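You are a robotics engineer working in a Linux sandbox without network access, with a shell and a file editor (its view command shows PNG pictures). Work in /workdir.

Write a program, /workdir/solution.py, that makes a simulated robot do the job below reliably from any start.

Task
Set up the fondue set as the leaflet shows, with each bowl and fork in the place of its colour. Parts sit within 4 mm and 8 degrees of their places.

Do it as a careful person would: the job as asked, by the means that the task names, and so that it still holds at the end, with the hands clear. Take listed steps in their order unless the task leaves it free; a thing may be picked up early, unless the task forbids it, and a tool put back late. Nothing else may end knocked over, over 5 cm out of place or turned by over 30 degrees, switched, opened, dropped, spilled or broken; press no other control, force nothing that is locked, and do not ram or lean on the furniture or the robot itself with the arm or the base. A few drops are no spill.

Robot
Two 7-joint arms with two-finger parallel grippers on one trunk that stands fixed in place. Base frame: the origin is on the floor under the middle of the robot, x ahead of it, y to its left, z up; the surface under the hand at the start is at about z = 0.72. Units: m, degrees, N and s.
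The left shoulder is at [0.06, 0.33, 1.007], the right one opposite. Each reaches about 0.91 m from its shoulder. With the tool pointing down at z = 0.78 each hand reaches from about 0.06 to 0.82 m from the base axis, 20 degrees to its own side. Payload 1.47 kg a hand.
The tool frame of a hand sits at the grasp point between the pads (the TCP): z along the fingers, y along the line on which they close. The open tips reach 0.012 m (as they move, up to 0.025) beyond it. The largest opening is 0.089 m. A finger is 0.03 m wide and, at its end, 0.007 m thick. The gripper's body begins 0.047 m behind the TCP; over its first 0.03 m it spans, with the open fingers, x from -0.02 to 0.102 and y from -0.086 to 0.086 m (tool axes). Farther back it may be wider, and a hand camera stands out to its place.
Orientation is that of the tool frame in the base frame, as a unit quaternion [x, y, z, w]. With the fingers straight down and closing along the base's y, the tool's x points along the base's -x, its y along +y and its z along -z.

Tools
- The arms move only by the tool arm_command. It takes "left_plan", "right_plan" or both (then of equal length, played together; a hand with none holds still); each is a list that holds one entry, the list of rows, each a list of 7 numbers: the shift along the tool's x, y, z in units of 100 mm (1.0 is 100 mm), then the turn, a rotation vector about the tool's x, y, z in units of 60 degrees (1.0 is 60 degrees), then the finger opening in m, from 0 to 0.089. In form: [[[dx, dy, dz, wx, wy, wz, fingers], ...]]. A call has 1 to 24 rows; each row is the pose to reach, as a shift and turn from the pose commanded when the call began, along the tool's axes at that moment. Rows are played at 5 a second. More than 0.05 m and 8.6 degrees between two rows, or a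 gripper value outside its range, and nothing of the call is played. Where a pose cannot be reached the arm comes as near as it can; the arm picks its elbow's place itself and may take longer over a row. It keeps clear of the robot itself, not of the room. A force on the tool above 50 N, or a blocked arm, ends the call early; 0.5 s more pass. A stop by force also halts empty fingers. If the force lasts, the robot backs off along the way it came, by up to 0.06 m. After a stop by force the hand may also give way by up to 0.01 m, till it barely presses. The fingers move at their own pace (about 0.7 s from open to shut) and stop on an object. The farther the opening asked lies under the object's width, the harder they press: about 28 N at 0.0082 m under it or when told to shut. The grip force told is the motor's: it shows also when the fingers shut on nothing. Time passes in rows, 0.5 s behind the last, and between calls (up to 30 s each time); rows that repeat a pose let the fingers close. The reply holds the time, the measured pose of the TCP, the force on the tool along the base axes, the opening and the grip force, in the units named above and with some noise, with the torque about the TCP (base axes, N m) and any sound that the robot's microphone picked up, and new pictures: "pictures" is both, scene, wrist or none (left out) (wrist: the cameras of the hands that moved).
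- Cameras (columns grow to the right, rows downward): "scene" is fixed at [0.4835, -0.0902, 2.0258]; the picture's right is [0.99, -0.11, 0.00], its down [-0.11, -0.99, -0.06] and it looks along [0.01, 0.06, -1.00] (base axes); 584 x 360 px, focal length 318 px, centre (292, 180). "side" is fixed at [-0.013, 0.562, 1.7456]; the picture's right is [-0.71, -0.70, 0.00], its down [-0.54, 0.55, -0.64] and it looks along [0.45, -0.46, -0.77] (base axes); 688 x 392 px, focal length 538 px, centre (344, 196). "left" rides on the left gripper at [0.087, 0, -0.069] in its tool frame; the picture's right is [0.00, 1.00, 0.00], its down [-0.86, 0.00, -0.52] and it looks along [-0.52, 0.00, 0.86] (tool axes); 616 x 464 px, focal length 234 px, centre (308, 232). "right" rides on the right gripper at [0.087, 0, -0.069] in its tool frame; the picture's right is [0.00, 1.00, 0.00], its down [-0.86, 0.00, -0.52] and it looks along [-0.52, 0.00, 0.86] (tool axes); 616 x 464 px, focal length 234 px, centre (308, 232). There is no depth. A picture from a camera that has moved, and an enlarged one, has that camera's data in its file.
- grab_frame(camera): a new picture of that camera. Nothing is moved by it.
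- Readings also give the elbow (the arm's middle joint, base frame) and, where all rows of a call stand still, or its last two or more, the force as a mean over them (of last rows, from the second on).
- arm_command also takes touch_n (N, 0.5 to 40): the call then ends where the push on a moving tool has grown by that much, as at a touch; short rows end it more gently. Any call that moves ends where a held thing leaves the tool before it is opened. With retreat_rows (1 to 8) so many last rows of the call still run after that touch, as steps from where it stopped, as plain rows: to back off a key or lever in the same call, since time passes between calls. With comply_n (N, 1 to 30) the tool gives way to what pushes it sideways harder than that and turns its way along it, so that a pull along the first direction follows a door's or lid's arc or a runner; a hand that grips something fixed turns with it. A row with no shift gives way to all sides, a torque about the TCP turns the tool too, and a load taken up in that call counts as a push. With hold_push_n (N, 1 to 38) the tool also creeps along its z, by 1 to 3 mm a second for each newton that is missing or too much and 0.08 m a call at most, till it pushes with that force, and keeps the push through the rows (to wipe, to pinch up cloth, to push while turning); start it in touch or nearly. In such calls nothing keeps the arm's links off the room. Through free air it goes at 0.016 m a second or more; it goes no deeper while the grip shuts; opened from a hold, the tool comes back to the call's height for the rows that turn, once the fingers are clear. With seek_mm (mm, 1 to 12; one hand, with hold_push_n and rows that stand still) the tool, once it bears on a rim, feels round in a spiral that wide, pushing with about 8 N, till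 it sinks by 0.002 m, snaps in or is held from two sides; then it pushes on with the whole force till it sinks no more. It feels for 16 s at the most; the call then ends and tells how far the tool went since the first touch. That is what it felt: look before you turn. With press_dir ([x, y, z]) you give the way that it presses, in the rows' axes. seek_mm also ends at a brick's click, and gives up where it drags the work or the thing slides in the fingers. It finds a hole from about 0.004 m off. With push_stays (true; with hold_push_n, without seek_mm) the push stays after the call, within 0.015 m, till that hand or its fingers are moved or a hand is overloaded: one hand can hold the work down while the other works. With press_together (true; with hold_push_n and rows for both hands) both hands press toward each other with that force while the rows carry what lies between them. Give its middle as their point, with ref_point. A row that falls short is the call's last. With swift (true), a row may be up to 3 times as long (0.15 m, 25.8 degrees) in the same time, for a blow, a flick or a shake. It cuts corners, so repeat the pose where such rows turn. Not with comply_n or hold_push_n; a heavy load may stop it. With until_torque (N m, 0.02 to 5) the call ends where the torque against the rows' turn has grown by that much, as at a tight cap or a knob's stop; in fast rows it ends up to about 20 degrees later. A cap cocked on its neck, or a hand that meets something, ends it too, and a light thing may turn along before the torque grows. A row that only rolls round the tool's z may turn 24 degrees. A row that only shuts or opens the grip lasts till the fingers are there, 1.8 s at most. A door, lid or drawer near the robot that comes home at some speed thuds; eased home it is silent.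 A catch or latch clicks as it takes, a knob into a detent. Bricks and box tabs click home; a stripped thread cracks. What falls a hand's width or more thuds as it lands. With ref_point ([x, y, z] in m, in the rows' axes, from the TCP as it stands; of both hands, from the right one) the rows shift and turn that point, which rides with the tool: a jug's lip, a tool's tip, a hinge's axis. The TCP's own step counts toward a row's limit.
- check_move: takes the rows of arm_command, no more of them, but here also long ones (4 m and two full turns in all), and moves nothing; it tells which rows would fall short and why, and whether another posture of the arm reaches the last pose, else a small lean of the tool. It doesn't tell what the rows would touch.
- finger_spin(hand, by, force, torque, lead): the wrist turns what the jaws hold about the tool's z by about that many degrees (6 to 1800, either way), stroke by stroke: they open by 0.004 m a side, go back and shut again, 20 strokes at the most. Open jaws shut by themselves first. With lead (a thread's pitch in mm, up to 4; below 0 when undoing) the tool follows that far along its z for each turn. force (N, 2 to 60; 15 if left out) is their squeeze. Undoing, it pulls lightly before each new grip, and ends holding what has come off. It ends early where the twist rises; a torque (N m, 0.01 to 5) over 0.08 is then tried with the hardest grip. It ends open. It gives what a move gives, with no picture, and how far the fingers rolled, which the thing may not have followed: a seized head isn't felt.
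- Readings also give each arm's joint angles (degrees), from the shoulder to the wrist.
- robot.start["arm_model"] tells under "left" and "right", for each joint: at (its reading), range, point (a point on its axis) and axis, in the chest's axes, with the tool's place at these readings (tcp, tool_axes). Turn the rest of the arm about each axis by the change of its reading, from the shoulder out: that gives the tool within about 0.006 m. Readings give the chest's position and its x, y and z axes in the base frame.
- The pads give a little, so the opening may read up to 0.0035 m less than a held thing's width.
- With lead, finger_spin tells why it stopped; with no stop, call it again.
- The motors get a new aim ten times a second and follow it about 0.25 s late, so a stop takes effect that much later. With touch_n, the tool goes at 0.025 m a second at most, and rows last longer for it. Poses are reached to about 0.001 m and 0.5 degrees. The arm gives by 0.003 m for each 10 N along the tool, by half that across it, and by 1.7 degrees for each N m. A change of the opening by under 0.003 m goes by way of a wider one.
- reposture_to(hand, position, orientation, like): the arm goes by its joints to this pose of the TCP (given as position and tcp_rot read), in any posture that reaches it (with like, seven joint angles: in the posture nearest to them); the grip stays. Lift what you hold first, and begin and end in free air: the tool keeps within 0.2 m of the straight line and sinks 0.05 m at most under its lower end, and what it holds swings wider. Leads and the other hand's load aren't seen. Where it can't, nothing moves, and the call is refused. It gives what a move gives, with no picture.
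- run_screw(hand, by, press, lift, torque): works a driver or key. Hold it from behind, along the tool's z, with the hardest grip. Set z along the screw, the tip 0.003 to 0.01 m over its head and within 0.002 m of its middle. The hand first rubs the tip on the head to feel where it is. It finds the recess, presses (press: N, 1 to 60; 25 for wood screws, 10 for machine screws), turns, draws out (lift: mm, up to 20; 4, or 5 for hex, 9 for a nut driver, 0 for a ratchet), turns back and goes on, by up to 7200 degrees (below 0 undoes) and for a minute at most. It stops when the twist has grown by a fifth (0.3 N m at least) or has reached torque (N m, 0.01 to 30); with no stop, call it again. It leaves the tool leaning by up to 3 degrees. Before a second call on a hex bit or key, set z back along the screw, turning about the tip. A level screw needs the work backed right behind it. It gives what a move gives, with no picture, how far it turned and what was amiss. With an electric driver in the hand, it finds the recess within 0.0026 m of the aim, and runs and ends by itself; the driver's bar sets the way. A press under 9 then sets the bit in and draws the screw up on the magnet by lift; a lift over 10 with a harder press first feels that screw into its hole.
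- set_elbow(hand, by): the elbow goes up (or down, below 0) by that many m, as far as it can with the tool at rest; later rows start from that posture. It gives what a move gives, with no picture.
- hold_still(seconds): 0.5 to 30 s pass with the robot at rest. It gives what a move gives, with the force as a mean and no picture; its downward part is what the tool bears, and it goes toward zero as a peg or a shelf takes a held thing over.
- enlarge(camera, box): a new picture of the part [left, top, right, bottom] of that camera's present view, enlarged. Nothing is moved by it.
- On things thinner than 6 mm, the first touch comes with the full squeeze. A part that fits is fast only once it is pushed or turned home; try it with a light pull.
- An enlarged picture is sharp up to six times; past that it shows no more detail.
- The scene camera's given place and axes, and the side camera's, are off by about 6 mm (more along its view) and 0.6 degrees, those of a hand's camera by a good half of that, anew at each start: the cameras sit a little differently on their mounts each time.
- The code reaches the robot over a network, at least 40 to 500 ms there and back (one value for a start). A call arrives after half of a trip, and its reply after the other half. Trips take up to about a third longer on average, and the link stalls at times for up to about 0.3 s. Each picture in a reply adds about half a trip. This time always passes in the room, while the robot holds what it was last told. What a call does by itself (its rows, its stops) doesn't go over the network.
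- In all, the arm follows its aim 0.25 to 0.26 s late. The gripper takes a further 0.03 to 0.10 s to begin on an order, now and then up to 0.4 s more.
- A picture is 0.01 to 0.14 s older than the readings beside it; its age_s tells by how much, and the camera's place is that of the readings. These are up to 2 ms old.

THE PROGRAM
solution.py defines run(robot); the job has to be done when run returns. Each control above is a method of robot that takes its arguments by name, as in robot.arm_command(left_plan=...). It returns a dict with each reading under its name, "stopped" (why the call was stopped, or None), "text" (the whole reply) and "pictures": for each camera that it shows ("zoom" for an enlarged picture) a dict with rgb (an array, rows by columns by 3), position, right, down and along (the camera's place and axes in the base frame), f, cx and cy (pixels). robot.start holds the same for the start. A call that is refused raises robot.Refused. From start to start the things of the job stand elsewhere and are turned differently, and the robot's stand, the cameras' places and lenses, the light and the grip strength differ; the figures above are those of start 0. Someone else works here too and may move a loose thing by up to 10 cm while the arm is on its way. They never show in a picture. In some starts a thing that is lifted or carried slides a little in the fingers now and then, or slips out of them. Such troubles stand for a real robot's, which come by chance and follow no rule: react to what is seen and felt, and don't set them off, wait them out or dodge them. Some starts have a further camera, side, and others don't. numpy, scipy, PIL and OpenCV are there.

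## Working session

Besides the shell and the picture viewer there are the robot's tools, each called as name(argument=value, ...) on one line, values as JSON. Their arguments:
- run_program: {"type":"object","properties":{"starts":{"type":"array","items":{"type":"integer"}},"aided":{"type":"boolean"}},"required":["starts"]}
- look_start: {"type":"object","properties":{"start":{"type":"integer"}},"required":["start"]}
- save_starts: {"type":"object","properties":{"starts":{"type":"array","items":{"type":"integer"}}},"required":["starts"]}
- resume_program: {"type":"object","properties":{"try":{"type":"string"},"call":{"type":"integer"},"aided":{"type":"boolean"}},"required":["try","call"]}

Start 0 reads:
time_s: 0.0
left_position: [0.3198, 0.635, 1.1108]
left_tcp_rot: [0.0, 1.0, 0.0, 0.0]
left_ft_force: [0.5, 0.4, 0.2]
left_moment: [0.01, -0.02, -0.03]
left_width: 0.0888
left_gripper_force: 0.1
left_joint angles: [-31.1, -15.1, -15.6, 108.3, -4.0, 86.3, 134.1]
left_elbow: [0.0308, 0.3264, 1.3053]
right_position: [0.4418, -0.1372, 1.025]
right_tcp_rot: [0.0, 1.0, 0.0, 0.0]
right_ft_force: [-1.2, 0.2, 0.6]
right_moment: [0.0, 0.0, -0.01]
right_width: 0.089
right_gripper_force: 0.0
right_joint angles: [59.6, -11.4, -30.1, 117.8, -6.0, 72.2, -148.2]
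right_elbow: [0.0771, -0.3568, 1.3012]
chest position: [0.0001, 0.0002, 1.0069]
chest axes: [[1.0, 0.0, 0.0], [0.0, 1.0, 0.0], [0.0, 0.0, 1.0]]
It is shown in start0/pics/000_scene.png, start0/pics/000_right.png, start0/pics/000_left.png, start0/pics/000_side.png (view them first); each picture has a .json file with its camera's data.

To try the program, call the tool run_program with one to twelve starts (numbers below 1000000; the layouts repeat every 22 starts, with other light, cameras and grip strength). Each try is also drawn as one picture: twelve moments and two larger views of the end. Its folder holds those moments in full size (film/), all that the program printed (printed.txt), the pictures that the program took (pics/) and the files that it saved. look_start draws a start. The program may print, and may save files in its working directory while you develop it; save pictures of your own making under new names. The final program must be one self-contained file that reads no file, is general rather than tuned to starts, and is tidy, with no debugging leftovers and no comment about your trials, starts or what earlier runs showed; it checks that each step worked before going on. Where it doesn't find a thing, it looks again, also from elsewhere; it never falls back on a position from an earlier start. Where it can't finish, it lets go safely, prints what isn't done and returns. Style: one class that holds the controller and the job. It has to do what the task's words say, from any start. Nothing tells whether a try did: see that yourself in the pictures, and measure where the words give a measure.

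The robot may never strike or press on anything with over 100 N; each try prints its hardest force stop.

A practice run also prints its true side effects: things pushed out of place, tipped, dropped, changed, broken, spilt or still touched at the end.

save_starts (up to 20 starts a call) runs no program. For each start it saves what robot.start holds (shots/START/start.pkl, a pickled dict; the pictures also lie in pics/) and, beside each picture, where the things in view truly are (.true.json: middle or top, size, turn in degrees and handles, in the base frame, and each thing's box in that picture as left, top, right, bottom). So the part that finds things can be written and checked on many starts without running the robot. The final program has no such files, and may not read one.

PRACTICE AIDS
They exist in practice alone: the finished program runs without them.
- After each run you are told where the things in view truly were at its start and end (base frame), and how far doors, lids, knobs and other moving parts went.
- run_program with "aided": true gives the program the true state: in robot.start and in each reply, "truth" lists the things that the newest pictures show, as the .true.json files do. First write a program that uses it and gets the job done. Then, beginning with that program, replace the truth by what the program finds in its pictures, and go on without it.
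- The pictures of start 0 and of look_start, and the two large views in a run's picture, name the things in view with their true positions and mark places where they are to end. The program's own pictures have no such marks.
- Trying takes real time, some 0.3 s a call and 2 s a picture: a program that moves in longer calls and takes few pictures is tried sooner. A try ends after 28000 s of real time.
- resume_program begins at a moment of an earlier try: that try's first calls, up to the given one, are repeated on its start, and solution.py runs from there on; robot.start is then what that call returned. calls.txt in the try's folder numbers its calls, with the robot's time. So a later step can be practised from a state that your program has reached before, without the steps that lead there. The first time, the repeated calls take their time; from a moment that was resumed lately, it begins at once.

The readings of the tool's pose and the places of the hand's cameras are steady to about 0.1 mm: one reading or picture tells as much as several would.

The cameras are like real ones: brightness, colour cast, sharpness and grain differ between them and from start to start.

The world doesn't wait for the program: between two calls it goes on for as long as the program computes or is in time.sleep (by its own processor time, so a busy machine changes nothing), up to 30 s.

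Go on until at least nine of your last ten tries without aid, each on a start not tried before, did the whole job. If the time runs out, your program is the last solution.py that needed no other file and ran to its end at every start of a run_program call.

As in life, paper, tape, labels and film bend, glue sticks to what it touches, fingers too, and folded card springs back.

```bash
cd /workdir; ls -laR . | head -50; cat start0/pics/*.json; nproc; free -g; python3 -c "import cv2, scipy, numpy; print(cv2.__version__, scipy.__version__, numpy.__version__)"; python3 --version
```

```text
.:
total 16
drwxr-xr-x  4 agent agent 4096 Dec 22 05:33 .
drwxr-xr-x 22 root  root  4096 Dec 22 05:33 ..
drwxr-xr-x  2 agent agent 4096 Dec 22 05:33 pics
drwxr-xr-x  3 agent agent 4096 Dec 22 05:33 start0

./pics:
total 8
drwxr-xr-x 2 agent agent 4096 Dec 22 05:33 .
drwxr-xr-x 4 agent agent 4096 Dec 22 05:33 ..

./start0:
total 12
drwxr-xr-x 3 agent agent 4096 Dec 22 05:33 .
drwxr-xr-x 4 agent agent 4096 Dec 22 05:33 ..
drwxr-xr-x 2 agent agent 4096 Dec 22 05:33 pics

./start0/pics:
total 1524
drwxr-xr-x 2 agent agent   4096 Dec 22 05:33 .
drwxr-xr-x 3 agent agent   4096 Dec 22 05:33 ..
-rw-r--r-- 1 agent agent    196 Jan  1  1970 000_left.json
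-rw-r--r-- 1 agent agent 386663 Jan  1  1970 000_left.png
-rw-r--r-- 1 agent agent    197 Jan  1  1970 000_right.json
-rw-r--r-- 1 agent agent 432249 Jan  1  1970 000_right.png
-rw-r--r-- 1 agent agent    198 Jan  1  1970 000_scene.json
-rw-r--r-- 1 agent agent 310032 Jan  1  1970 000_scene.png
-rw-r--r-- 1 agent agent    198 Jan  1  1970 000_side.json
-rw-r--r-- 1 agent agent 397759 Jan  1  1970 000_side.png
{"position": [0.2327, 0.6352, 1.1801], "right": [0.0002, 1.0, -0.0008], "down": [0.8557, 0.0002, 0.5175], "along": [0.5175, -0.0008, -0.8557], "f": 233.5, "cx": 308.0, "cy": 232.0, "age_s": 0.117}{"position": [0.3553, -0.1374, 1.0948], "right": [0.0002, 1.0, -0.0006], "down": [0.8558, 0.0002, 0.5172], "along": [0.5172, -0.0006, -0.8558], "f": 233.5, "cx": 308.0, "cy": 232.0, "age_s": 0.126}{"position": [0.4835, -0.0902, 2.0258], "right": [0.9936, -0.1132, 0.0], "down": [-0.1129, -0.9915, -0.0644], "along": [0.0073, 0.064, -0.9979], "f": 318.0, "cx": 292.0, "cy": 180.0, "age_s": 0.129}{"position": [-0.013, 0.562, 1.7456], "right": [-0.7136, -0.7006, 0.0], "down": [-0.5366, 0.5465, -0.6429], "along": [0.4504, -0.4588, -0.7659], "f": 538.5, "cx": 344.0, "cy": 196.0, "age_s": 0.125}2
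               total        used        free      shared  buff/cache   available
Mem:               3           0           3           0           0           3
Swap:              0           0           0
4.12.0 1.16.1 2.3.5
Python 3.13.15
```

View /workdir/start0/pics/000_scene.png

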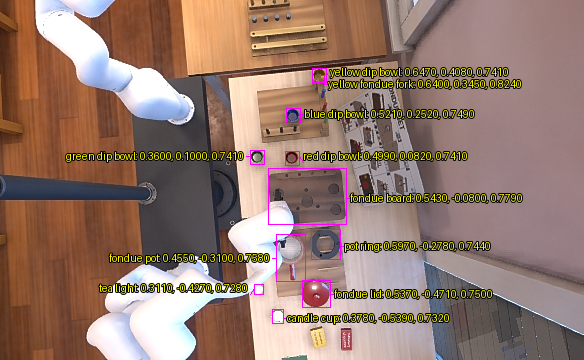

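View /workdir/start0/pics/000_right.png

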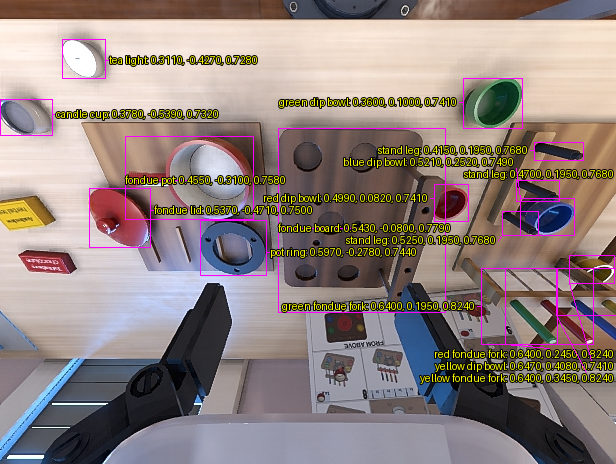

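View /workdir/start0/pics/000_left.png

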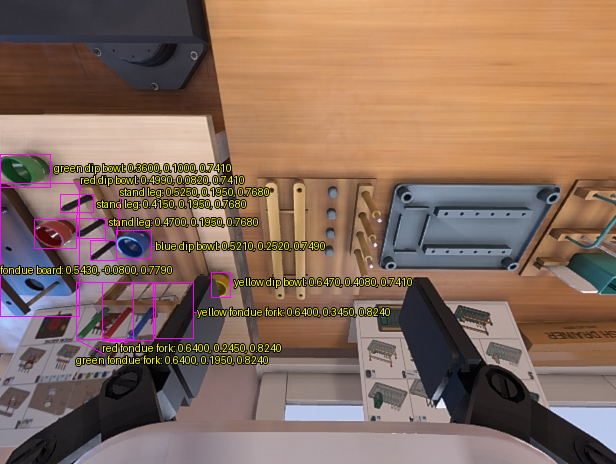

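View /workdir/start0/pics/000_side.png

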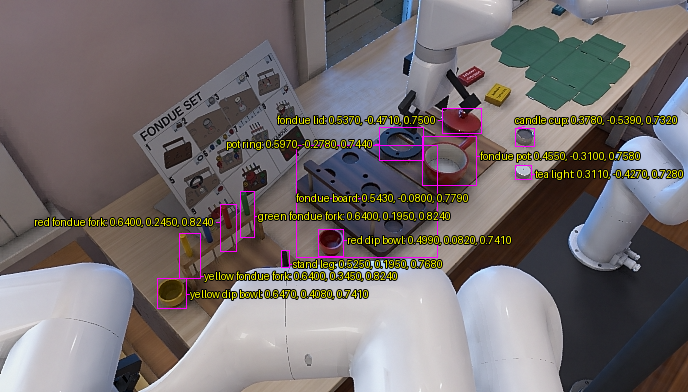

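save_starts(starts=[0,1,2,3,4,5,6,7,8,9,10,11,12,13,14,15,16,17,18,19])

```text
shots/0: start.pkl, pics/000_scene.true.json, pics/000_right.true.json, pics/000_left.true.json, pics/000_side.true.json
shots/1: start.pkl, pics/000_scene.true.json, pics/000_right.true.json, pics/000_left.true.json, pics/000_side.true.json
shots/2: start.pkl, pics/000_scene.true.json, pics/000_right.true.json, pics/000_left.true.json, pics/000_side.true.json
shots/3: start.pkl, pics/000_scene.true.json, pics/000_right.true.json, pics/000_left.true.json, pics/000_side.true.json
shots/4: start.pkl, pics/000_scene.true.json, pics/000_right.true.json, pics/000_left.true.json, pics/000_side.true.json
shots/5: start.pkl, pics/000_scene.true.json, pics/000_right.true.json, pics/000_left.true.json, pics/000_side.true.json
shots/6: start.pkl, pics/000_scene.true.json, pics/000_right.true.json, pics/000_left.true.json, pics/000_side.true.json
shots/7: start.pkl, pics/000_scene.true.json, pics/000_right.true.json, pics/000_left.true.json, pics/000_side.true.json
shots/8: start.pkl, pics/000_scene.true.json, pics/000_right.true.json, pics/000_left.true.json, pics/000_side.true.json
shots/9: start.pkl, pics/000_scene.true.json, pics/000_right.true.json, pics/000_left.true.json, pics/000_side.true.json
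shots/10: start.pkl, pics/000_scene.true.json, pics/000_right.true.json, pics/000_left.true.json, pics/000_side.true.json
shots/11: start.pkl, pics/000_scene.true.json, pics/000_right.true.json, pics/000_left.true.json, pics/000_side.true.json
shots/12: start.pkl, pics/000_scene.true.json, pics/000_right.true.json, pics/000_left.true.json, pics/000_side.true.json
shots/13: start.pkl, pics/000_scene.true.json, pics/000_right.true.json, pics/000_left.true.json, pics/000_side.true.json
shots/14: start.pkl, pics/000_scene.true.json, pics/000_right.true.json, pics/000_left.true.json, pics/000_side.true.json
shots/15: start.pkl, pics/000_scene.true.json, pics/000_right.true.json, pics/000_left.true.json, pics/000_side.true.json
shots/16: start.pkl, pics/000_scene.true.json, pics/000_right.true.json, pics/000_left.true.json, pics/000_side.true.json
shots/17: start.pkl, pics/000_scene.true.json, pics/000_right.true.json, pics/000_left.true.json, pics/000_side.true.json
shots/18: start.pkl, pics/000_scene.true.json, pics/000_right.true.json, pics/000_left.true.json, pics/000_side.true.json
shots/19: start.pkl, pics/000_scene.true.json, pics/000_right.true.json, pics/000_left.true.json, pics/000_side.true.json
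```

look_start(start=1)

```text
time_s: 0.0
left_position: [0.3468, 0.182, 1.1005]
left_tcp_rot: [0.0, 1.0, 0.0, 0.0]
left_ft_force: [0.2, -0.3, 0.4]
left_moment: [0.03, -0.01, 0.02]
left_width: 0.0888
left_gripper_force: 0.1
left_joint angles: [52.3, -31.6, -17.7, 122.4, -9.2, 88.0, -142.6]
left_elbow: [0.0018, 0.4308, 1.2811]
right_position: [0.4161, -0.2028, 1.0369]
right_tcp_rot: [0.0, 1.0, 0.0, 0.001]
right_ft_force: [-0.2, 0.3, -0.3]
right_moment: [0.01, 0.0, -0.03]
right_width: 0.0887
right_gripper_force: 0.0
right_joint angles: [80.7, -32.7, -48.1, 124.0, -24.2, 80.1, -138.1]
right_elbow: [0.0782, -0.4629, 1.2713]
chest position: [-0.0, 0.0001, 1.0071]
chest axes: [[1.0, 0.0004, 0.0], [-0.0004, 1.0, 0.0], [0.0, 0.0, 1.0]]
pictures: runs/002_start1/pics/000_scene.png, runs/002_start1/pics/000_right.png, runs/002_start1/pics/000_left.png, runs/002_start1/pics/000_side.png
```

```bash
cd /workdir; ls shots/0 shots/0/pics; for f in shots/0/pics/*.true.json; do echo $f; cat $f; echo; done; python3 -c "
import pickle
d=pickle.load(open('shots/0/start.pkl','rb'))
for k,v in d.items():
    if k=='pictures':
        for c,p in v.items(): print(c,{a:(b.shape if a=='rgb' else b) for a,b in p.items()})
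    else: print(k,repr(v))
"
```

```text
shots/0:
pics
start.pkl

shots/0/pics:
000_left.json
000_left.png
000_left.true.json
000_right.json
000_right.png
000_right.true.json
000_scene.json
000_scene.png
000_scene.true.json
000_side.json
000_side.png
000_side.true.json
shots/0/pics/000_left.true.json
{"time_s": 0.0, "things": [{"name": "fondue board", "centre": [0.543, -0.08, 0.779], "size": [0.3, 0.21, 0.118], "yaw": -1.0, "tilt": 0, "foot_top_z": [0.72, 0.838], "box": [0, 183, 79, 316]}, {"name": "stand leg", "centre": [0.415, 0.195, 0.768], "size": [0.012, 0.012, 0.076], "yaw": -90.0, "tilt": 0, "foot_top_z": [0.73, 0.806], "box": [60, 194, 93, 212]}, {"name": "stand leg", "centre": [0.47, 0.195, 0.768], "size": [0.012, 0.012, 0.076], "yaw": -90.0, "tilt": 0, "foot_top_z": [0.73, 0.806], "box": [76, 218, 105, 238]}, {"name": "stand leg", "centre": [0.525, 0.195, 0.768], "size": [0.012, 0.012, 0.076], "yaw": -90.0, "tilt": 0, "foot_top_z": [0.73, 0.806], "box": [90, 240, 116, 260]}, {"name": "candle cup", "centre": [0.378, -0.539, 0.732], "size": [0.045, 0.045, 0.024], "yaw": 54.0, "tilt": 0, "foot_top_z": [0.72, 0.744]}, {"name": "tea light", "centre": [0.311, -0.427, 0.728], "size": [0.038, 0.038, 0.016], "yaw": -75.0, "tilt": 0, "foot_top_z": [0.72, 0.736]}, {"name": "pot ring", "centre": [0.597, -0.278, 0.744], "size": [0.118, 0.118, 0.008], "yaw": -90.0, "tilt": 0, "foot_top_z": [0.74, 0.748]}, {"name": "fondue pot", "centre": [0.455, -0.31, 0.758], "size": [0.11, 0.173, 0.06], "yaw": 0.0, "tilt": 0, "foot_top_z": [0.728, 0.788]}, {"name": "fondue lid", "centre": [0.537, -0.471, 0.75], "size": [0.112, 0.112, 0.042], "yaw": -90.0, "tilt": 12, "foot_top_z": [0.717, 0.783]}, {"name": "red dip bowl", "centre": [0.499, 0.082, 0.741], "size": [0.054, 0.054, 0.042], "yaw":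 -45.0, "tilt": 0, "foot_top_z": [0.72, 0.762], "box": [34, 219, 76, 248]}, {"name": "red fondue fork", "centre": [0.64, 0.245, 0.824], "size": [0.013, 0.013, 0.156], "yaw": -90.0, "tilt": 0, "foot_top_z": [0.746, 0.902], "box": [102, 282, 153, 340]}, {"name": "yellow dip bowl", "centre": [0.647, 0.408, 0.741], "size": [0.054, 0.054, 0.042], "yaw": -33.0, "tilt": 0, "foot_top_z": [0.72, 0.762], "box": [211, 272, 230, 297]}, {"name": "yellow fondue fork", "centre": [0.64, 0.345, 0.824], "size": [0.013, 0.013, 0.156], "yaw": -90.0, "tilt": 0, "foot_top_z": [0.746, 0.902], "box": [155, 282, 193, 338]}, {"name": "green dip bowl", "centre": [0.36, 0.1, 0.741], "size": [0.054, 0.054, 0.042], "yaw": -15.0, "tilt": 0, "foot_top_z": [0.72, 0.762], "box": [0, 154, 50, 187]}, {"name": "green fondue fork", "centre": [0.64, 0.195, 0.824], "size": [0.013, 0.013, 0.156], "yaw": -90.0, "tilt": 0, "foot_top_z": [0.746, 0.902], "box": [76, 282, 133, 339]}, {"name": "blue dip bowl", "centre": [0.521, 0.252, 0.749], "size": [0.054, 0.054, 0.042], "yaw": -32.0, "tilt": 0, "foot_top_z": [0.728, 0.77], "box": [116, 230, 151, 258]}]}
shots/0/pics/000_right.true.json
{"time_s": 0.0, "things": [{"name": "fondue board", "centre": [0.543, -0.08, 0.779], "size": [0.3, 0.21, 0.118], "yaw": -1.0, "tilt": 0, "foot_top_z": [0.72, 0.838], "box": [278, 128, 445, 312]}, {"name": "stand leg", "centre": [0.415, 0.195, 0.768], "size": [0.012, 0.012, 0.076], "yaw": -90.0, "tilt": 0, "foot_top_z": [0.73, 0.806], "box": [534, 142, 583, 160]}, {"name": "stand leg", "centre": [0.47, 0.195, 0.768], "size": [0.012, 0.012, 0.076], "yaw": -90.0, "tilt": 0, "foot_top_z": [0.73, 0.806], "box": [516, 180, 559, 201]}, {"name": "stand leg", "centre": [0.525, 0.195, 0.768], "size": [0.012, 0.012, 0.076], "yaw": -90.0, "tilt":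 0, "foot_top_z": [0.73, 0.806], "box": [502, 211, 538, 235]}, {"name": "candle cup", "centre": [0.378, -0.539, 0.732], "size": [0.045, 0.045, 0.024], "yaw": 54.0, "tilt": 0, "foot_top_z": [0.72, 0.744], "box": [0, 99, 52, 135]}, {"name": "tea light", "centre": [0.311, -0.427, 0.728], "size": [0.038, 0.038, 0.016], "yaw": -75.0, "tilt": 0, "foot_top_z": [0.72, 0.736], "box": [62, 39, 105, 78]}, {"name": "pot ring", "centre": [0.597, -0.278, 0.744], "size": [0.118, 0.118, 0.008], "yaw": -90.0, "tilt": 0, "foot_top_z": [0.74, 0.748], "box": [200, 220, 266, 275]}, {"name": "fondue pot", "centre": [0.455, -0.31, 0.758], "size": [0.11, 0.173, 0.06], "yaw": 0.0, "tilt": 0, "foot_top_z": [0.728, 0.788], "box": [125, 136, 253, 219]}, {"name": "fondue lid", "centre": [0.537, -0.471, 0.75], "size": [0.112, 0.112, 0.042], "yaw": -90.0, "tilt": 12, "foot_top_z": [0.717, 0.783], "box": [89, 188, 150, 247]}, {"name": "red dip bowl", "centre": [0.499, 0.082, 0.741], "size": [0.054, 0.054, 0.042], "yaw": -45.0, "tilt": 0, "foot_top_z": [0.72, 0.762], "box": [434, 184, 468, 221]}, {"name": "red fondue fork", "centre": [0.64, 0.245, 0.824], "size": [0.013, 0.013, 0.156], "yaw": -90.0, "tilt": 0, "foot_top_z": [0.746, 0.902], "box": [505, 268, 593, 344]}, {"name": "yellow dip bowl", "centre": [0.647, 0.408, 0.741], "size": [0.054, 0.054, 0.042], "yaw": -33.0, "tilt": 0, "foot_top_z": [0.72, 0.762], "box": [569, 255, 614, 283]}, {"name": "yellow fondue fork", "centre": [0.64, 0.345, 0.824], "size": [0.013, 0.013, 0.156], "yaw": -90.0, "tilt": 0, "foot_top_z": [0.746, 0.902], "box": [556, 268, 616, 315]}, {"name": "green dip bowl", "centre": [0.36, 0.1, 0.741], "size": [0.054, 0.054, 0.042], "yaw": -15.0, "tilt": 0, "foot_top_z": [0.72, 0.762], "box": [463, 78, 522, 128]}, {"name": "green fondue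 fork", "centre": [0.64, 0.195, 0.824], "size": [0.013, 0.013, 0.156], "yaw": -90.0, "tilt": 0, "foot_top_z": [0.746, 0.902], "box": [481, 268, 557, 344]}, {"name": "blue dip bowl", "centre": [0.521, 0.252, 0.749], "size": [0.054, 0.054, 0.042], "yaw": -32.0, "tilt": 0, "foot_top_z": [0.728, 0.77], "box": [520, 198, 574, 235]}]}
shots/0/pics/000_scene.true.json
{"time_s": 0.0, "things": [{"name": "fondue board", "centre": [0.543, -0.08, 0.779], "size": [0.3, 0.21, 0.118], "yaw": -1.0, "tilt": 0, "foot_top_z": [0.72, 0.838], "box": [268, 168, 346, 224]}, {"name": "stand leg", "centre": [0.415, 0.195, 0.768], "size": [0.012, 0.012, 0.076], "yaw": -90.0, "tilt": 0, "foot_top_z": [0.73, 0.806]}, {"name": "stand leg", "centre": [0.47, 0.195, 0.768], "size": [0.012, 0.012, 0.076], "yaw": -90.0, "tilt": 0, "foot_top_z": [0.73, 0.806]}, {"name": "stand leg", "centre": [0.525, 0.195, 0.768], "size": [0.012, 0.012, 0.076], "yaw": -90.0, "tilt": 0, "foot_top_z": [0.73, 0.806]}, {"name": "candle cup", "centre": [0.378, -0.539, 0.732], "size": [0.045, 0.045, 0.024], "yaw": 54.0, "tilt": 0, "foot_top_z": [0.72, 0.744], "box": [272, 309, 283, 323]}, {"name": "tea light", "centre": [0.311, -0.427, 0.728], "size": [0.038, 0.038, 0.016], "yaw": -75.0, "tilt": 0, "foot_top_z": [0.72, 0.736], "box": [254, 284, 263, 294]}, {"name": "pot ring", "centre": [0.597, -0.278, 0.744], "size": [0.118, 0.118, 0.008], "yaw": -90.0, "tilt": 0, "foot_top_z": [0.74, 0.748], "box": [311, 229, 340, 259]}, {"name": "fondue pot", "centre": [0.455, -0.31, 0.758], "size": [0.11, 0.173, 0.06], "yaw": 0.0, "tilt": 0, "foot_top_z": [0.728, 0.788], "box": [276, 234, 305, 281]}, {"name": "fondue lid", "centre": [0.537, -0.471, 0.75], "size": [0.112, 0.112, 0.042], "yaw": -90.0, "tilt": 12, "foot_top_z": [0.717, 0.783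], "box": [302, 280, 330, 307]}, {"name": "red dip bowl", "centre": [0.499, 0.082, 0.741], "size": [0.054, 0.054, 0.042], "yaw": -45.0, "tilt": 0, "foot_top_z": [0.72, 0.762], "box": [285, 151, 299, 165]}, {"name": "red fondue fork", "centre": [0.64, 0.245, 0.824], "size": [0.013, 0.013, 0.156], "yaw": -90.0, "tilt": 0, "foot_top_z": [0.746, 0.902]}, {"name": "yellow dip bowl", "centre": [0.647, 0.408, 0.741], "size": [0.054, 0.054, 0.042], "yaw": -33.0, "tilt": 0, "foot_top_z": [0.72, 0.762], "box": [312, 68, 326, 82]}, {"name": "yellow fondue fork", "centre": [0.64, 0.345, 0.824], "size": [0.013, 0.013, 0.156], "yaw": -90.0, "tilt": 0, "foot_top_z": [0.746, 0.902], "box": [319, 75, 324, 85]}, {"name": "green dip bowl", "centre": [0.36, 0.1, 0.741], "size": [0.054, 0.054, 0.042], "yaw": -15.0, "tilt": 0, "foot_top_z": [0.72, 0.762], "box": [250, 150, 264, 164]}, {"name": "green fondue fork", "centre": [0.64, 0.195, 0.824], "size": [0.013, 0.013, 0.156], "yaw": -90.0, "tilt": 0, "foot_top_z": [0.746, 0.902]}, {"name": "blue dip bowl", "centre": [0.521, 0.252, 0.749], "size": [0.054, 0.054, 0.042], "yaw": -32.0, "tilt": 0, "foot_top_z": [0.728, 0.77], "box": [286, 108, 300, 123]}]}
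shots/0/pics/000_side.true.json
{"time_s": 0.0, "things": [{"name": "fondue board", "centre": [0.543, -0.08, 0.779], "size": [0.3, 0.21, 0.118], "yaw": -1.0, "tilt": 0, "foot_top_z": [0.72, 0.838], "box": [296, 145, 437, 257]}, {"name": "stand leg", "centre": [0.415, 0.195, 0.768], "size": [0.012, 0.012, 0.076], "yaw": -90.0, "tilt": 0, "foot_top_z": [0.73, 0.806]}, {"name": "stand leg", "centre": [0.47, 0.195, 0.768], "size": [0.012, 0.012, 0.076], "yaw": -90.0, "tilt": 0, "foot_top_z": [0.73, 0.806]}, {"name": "stand leg", "centre": [0.525, 0.195, 0.768], "size": [0.012, 0.012, 0.076], "yaw": -90.0, "tilt": 0, "foot_top_z": [0.73, 0.806], "box": [281, 250, 289, 267]}, {"name": "candle cup", "centre": [0.378, -0.539, 0.732], "size": [0.045, 0.045, 0.024], "yaw": 54.0, "tilt": 0, "foot_top_z": [0.72, 0.744], "box": [515, 128, 534, 146]}, {"name": "tea light", "centre": [0.311, -0.427, 0.728], "size": [0.038, 0.038, 0.016], "yaw": -75.0, "tilt": 0, "foot_top_z": [0.72, 0.736], "box": [515, 165, 531, 179]}, {"name": "pot ring", "centre": [0.597, -0.278, 0.744], "size": [0.118, 0.118, 0.008], "yaw": -90.0, "tilt": 0, "foot_top_z": [0.74, 0.748], "box": [379, 127, 423, 160]}, {"name": "fondue pot", "centre": [0.455, -0.31, 0.758], "size": [0.11, 0.173, 0.06], "yaw": 0.0, "tilt": 0, "foot_top_z": [0.728, 0.788], "box": [422, 136, 476, 185]}, {"name": "fondue lid", "centre": [0.537, -0.471, 0.75], "size": [0.112, 0.112, 0.042], "yaw": -90.0, "tilt": 12, "foot_top_z": [0.717, 0.783], "box": [442, 108, 481, 133]}, {"name": "red dip bowl", "centre": [0.499, 0.082, 0.741], "size": [0.054, 0.054, 0.042], "yaw": -45.0, "tilt": 0, "foot_top_z": [0.72, 0.762], "box": [318, 229, 343, 256]}, {"name": "red fondue fork", "centre": [0.64, 0.245, 0.824], "size": [0.013, 0.013, 0.156], "yaw":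 -90.0, "tilt": 0, "foot_top_z": [0.746, 0.902], "box": [220, 204, 236, 251]}, {"name": "yellow dip bowl", "centre": [0.647, 0.408, 0.741], "size": [0.054, 0.054, 0.042], "yaw": -33.0, "tilt": 0, "foot_top_z": [0.72, 0.762], "box": [157, 278, 186, 308]}, {"name": "yellow fondue fork", "centre": [0.64, 0.345, 0.824], "size": [0.013, 0.013, 0.156], "yaw": -90.0, "tilt": 0, "foot_top_z": [0.746, 0.902], "box": [179, 233, 200, 278]}, {"name": "green dip bowl", "centre": [0.36, 0.1, 0.741], "size": [0.054, 0.054, 0.042], "yaw": -15.0, "tilt": 0, "foot_top_z": [0.72, 0.762]}, {"name": "green fondue fork", "centre": [0.64, 0.195, 0.824], "size": [0.013, 0.013, 0.156], "yaw": -90.0, "tilt": 0, "foot_top_z": [0.746, 0.902], "box": [240, 191, 254, 237]}, {"name": "blue dip bowl", "centre": [0.521, 0.252, 0.749], "size": [0.054, 0.054, 0.042], "yaw": -32.0, "tilt": 0, "foot_top_z": [0.728, 0.77]}]}
stopped None
text 'time_s: 0.0\nleft_position: [0.3198, 0.635, 1.1108]\nleft_tcp_rot: [0.0, 1.0, 0.0, 0.0]\nleft_ft_force: [0.5, 0.4, 0.2]\nleft_moment: [0.01, -0.02, -0.03]\nleft_width: 0.0888\nleft_gripper_force: 0.1\nleft_joint angles: [-31.1, -15.1, -15.6, 108.3, -4.0, 86.3, 134.1]\nleft_elbow: [0.0308, 0.3264, 1.3053]\nright_position: [0.4418, -0.1372, 1.025]\nright_tcp_rot: [0.0, 1.0, 0.0, 0.0]\nright_ft_force: [-1.2, 0.2, 0.6]\nright_moment: [0.0, 0.0, -0.01]\nright_width: 0.089\nright_gripper_force: 0.0\nright_joint angles: [59.6, -11.4, -30.1, 117.8, -6.0, 72.2, -148.2]\nright_elbow: [0.0771, -0.3568, 1.3012]\nchest position: [0.0001, 0.0002, 1.0069]\nchest axes: [[1.0, 0.0, 0.0], [0.0, 1.0, 0.0], [0.0, 0.0, 1.0]]'
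time_s 0.0
left_position [0.3198, 0.635, 1.1108]
left_tcp_rot [0.0, 1.0, 0.0, 0.0]
left_ft_force [0.5, 0.4, 0.2]
left_moment [0.01, -0.02, -0.03]
left_width 0.0888
left_gripper_force 0.1
left_joint angles [-31.1, -15.1, -15.6, 108.3, -4.0, 86.3, 134.1]
left_elbow [0.0308, 0.3264, 1.3053]
right_position [0.4418, -0.1372, 1.025]
right_tcp_rot [0.0, 1.0, 0.0, 0.0]
right_ft_force [-1.2, 0.2, 0.6]
right_moment [0.0, 0.0, -0.01]
right_width 0.089
right_gripper_force 0.0
right_joint angles [59.6, -11.4, -30.1, 117.8, -6.0, 72.2, -148.2]
right_elbow [0.0771, -0.3568, 1.3012]
chest position [0.0001, 0.0002, 1.0069]
chest axes [[1.0, 0.0, 0.0], [0.0, 1.0, 0.0], [0.0, 0.0, 1.0]]
scene {'position': array([ 0.4835, -0.0902,  2.0258]), 'right': array([ 0.9936, -0.1132,  0.    ]), 'down': array([-0.1129, -0.9915, -0.0644]), 'along': array([ 0.0073,  0.064 , -0.9979]), 'f': 318.0, 'cx': 292.0, 'cy': 180.0, 'age_s': 0.129, 'rgb': (360, 584, 3)}
right {'position': array([ 0.3553, -0.1374,  1.0948]), 'right': array([ 2.e-04,  1.e+00, -6.e-04]), 'down': array([8.558e-01, 2.000e-04, 5.172e-01]), 'along': array([ 5.172e-01, -6.000e-04, -8.558e-01]), 'f': 233.5, 'cx': 308.0, 'cy': 232.0, 'age_s': 0.126, 'rgb': (464, 616, 3)}
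left {'position': array([0.2327, 0.6352, 1.1801]), 'right': array([ 2.e-04,  1.e+00, -8.e-04]), 'down': array([8.557e-01, 2.000e-04, 5.175e-01]), 'along': array([ 5.175e-01, -8.000e-04, -8.557e-01]), 'f': 233.5, 'cx': 308.0, 'cy': 232.0, 'age_s': 0.117, 'rgb': (464, 616, 3)}
side {'position': array([-0.013 ,  0.562 ,  1.7456]), 'right': array([-0.7136, -0.7006,  0.    ]), 'down': array([-0.5366,  0.5465, -0.6429]), 'along': array([ 0.4504, -0.4588, -0.7659]), 'f': 538.5, 'cx': 344.0, 'cy': 196.0, 'age_s': 0.125, 'rgb': (392, 688, 3)}
arm_model {'left': {'at': [-31.11, -15.11, -15.56, 108.35, -3.99, 86.25, 134.12], 'range': [[-175.0, 175.0], [-116.0, 118.0], [-175.0, 175.0], [-3.0, 181.0], [-175.0, 175.0], [-95.0, 178.0], [-175.0, 175.0]], 'point': [[0.06, 0.33, 0.0], [0.06, 0.33, 0.0], [-0.0054, 0.2905, 0.2829], [0.0291, 0.3278, 0.2961], [0.2667, 0.5806, 0.3508], [0.2667, 0.5806, 0.3508], [0.3196, 0.6351, 0.2537]], 'axis': [[0.0, 0.0, -1.0], [-0.5167, 0.8562, 0.0], [0.2232, 0.1347, -0.9654], [-0.7194, 0.691, -0.0699], [-0.6946, -0.7164, 0.0655], [-0.718, 0.696, -0.0004], [-0.0002, 0.0004, 1.0]], 'slides': [False, False, False, False, False, False, False], 'tcp': [0.3196, 0.6351, 0.1039], 'tool_axes': [[-1.0, -0.0001, -0.0002], [-0.0001, 1.0, -0.0004], [0.0002, -0.0004, -1.0]]}, 'right': {'at': [59.56, -11.37, -30.07, 117.76, -5.95, 72.2, -148.2], 'range': [[-175.0, 175.0], [-116.0, 118.0], [-175.0, 175.0], [-3.0, 181.0], [-175.0, 175.0], [-95.0, 178.0], [-175.0, 175.0]], 'point': [[0.06, -0.33, 0.0], [0.06, -0.33, 0.0], [0.0307, -0.3798, 0.2872], [0.076, -0.3547, 0.2962], [0.3774, -0.1773, 0.2649], [0.3774, -0.1773, 0.2649], [0.442, -0.1373, 0.1679]], 'axis': [[0.0, 0.0, 1.0], [-0.8622, 0.5066, 0.0], [-0.0999, -0.17, 0.9804], [-0.4972, 0.862, 0.0988], [0.8092, 0.5018, -0.3057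], [-0.527, 0.8499, 0.0], [-0.0001, 0.0, -1.0]], 'slides': [False, False, False, False, False, False, False], 'tcp': [0.442, -0.1373, 0.0181], 'tool_axes': [[-1.0, 0.0, 0.0001], [0.0, 1.0, 0.0], [-0.0001, 0.0, -1.0]]}}
```

View /workdir/runs/002_start1/pics/000_right.png

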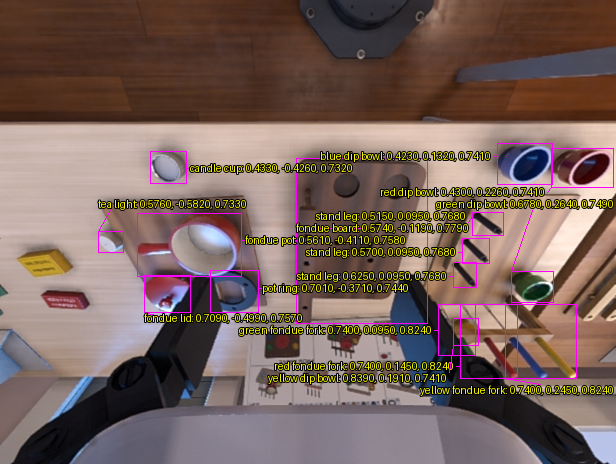

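View /workdir/runs/002_start1/pics/000_scene.png

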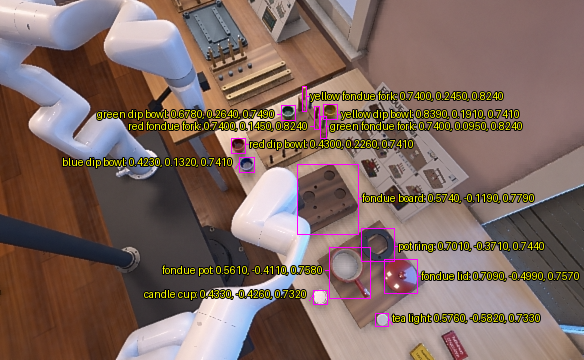

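save_starts(starts=[20,21,22,23,24,25,26,27,28,29,30,31,32,33,34,35,36,37,38,39])

```text
shots/20: start.pkl, pics/000_scene.true.json, pics/000_right.true.json, pics/000_left.true.json, pics/000_side.true.json
shots/21: start.pkl, pics/000_scene.true.json, pics/000_right.true.json, pics/000_left.true.json, pics/000_side.true.json
shots/22: start.pkl, pics/000_scene.true.json, pics/000_right.true.json, pics/000_left.true.json, pics/000_side.true.json
shots/23: start.pkl, pics/000_scene.true.json, pics/000_right.true.json, pics/000_left.true.json, pics/000_side.true.json
shots/24: start.pkl, pics/000_scene.true.json, pics/000_right.true.json, pics/000_left.true.json, pics/000_side.true.json
shots/25: start.pkl, pics/000_scene.true.json, pics/000_right.true.json, pics/000_left.true.json, pics/000_side.true.json
shots/26: start.pkl, pics/000_scene.true.json, pics/000_right.true.json, pics/000_left.true.json, pics/000_side.true.json
shots/27: start.pkl, pics/000_scene.true.json, pics/000_right.true.json, pics/000_left.true.json, pics/000_side.true.json
shots/28: start.pkl, pics/000_scene.true.json, pics/000_right.true.json, pics/000_left.true.json, pics/000_side.true.json
shots/29: start.pkl, pics/000_scene.true.json, pics/000_right.true.json, pics/000_left.true.json, pics/000_side.true.json
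shots/30: start.pkl, pics/000_scene.true.json, pics/000_right.true.json, pics/000_left.true.json, pics/000_side.true.json
shots/31: start.pkl, pics/000_scene.true.json, pics/000_right.true.json, pics/000_left.true.json, pics/000_side.true.json
shots/32: start.pkl, pics/000_scene.true.json, pics/000_right.true.json, pics/000_left.true.json, pics/000_side.true.json
shots/33: start.pkl, pics/000_scene.true.json, pics/000_right.true.json, pics/000_left.true.json, pics/000_side.true.json
shots/34: start.pkl, pics/000_scene.true.json, pics/000_right.true.json, pics/000_left.true.json, pics/000_side.true.json
shots/35: start.pkl, pics/000_scene.true.json, pics/000_right.true.json, pics/000_left.true.json, pics/000_side.true.json
shots/36: start.pkl, pics/000_scene.true.json, pics/000_right.true.json, pics/000_left.true.json, pics/000_side.true.json
shots/37: start.pkl, pics/000_scene.true.json, pics/000_right.true.json, pics/000_left.true.json, pics/000_side.true.json
shots/38: start.pkl, pics/000_scene.true.json, pics/000_right.true.json, pics/000_left.true.json, pics/000_side.true.json
shots/39: start.pkl, pics/000_scene.true.json, pics/000_right.true.json, pics/000_left.true.json, pics/000_side.true.json
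```

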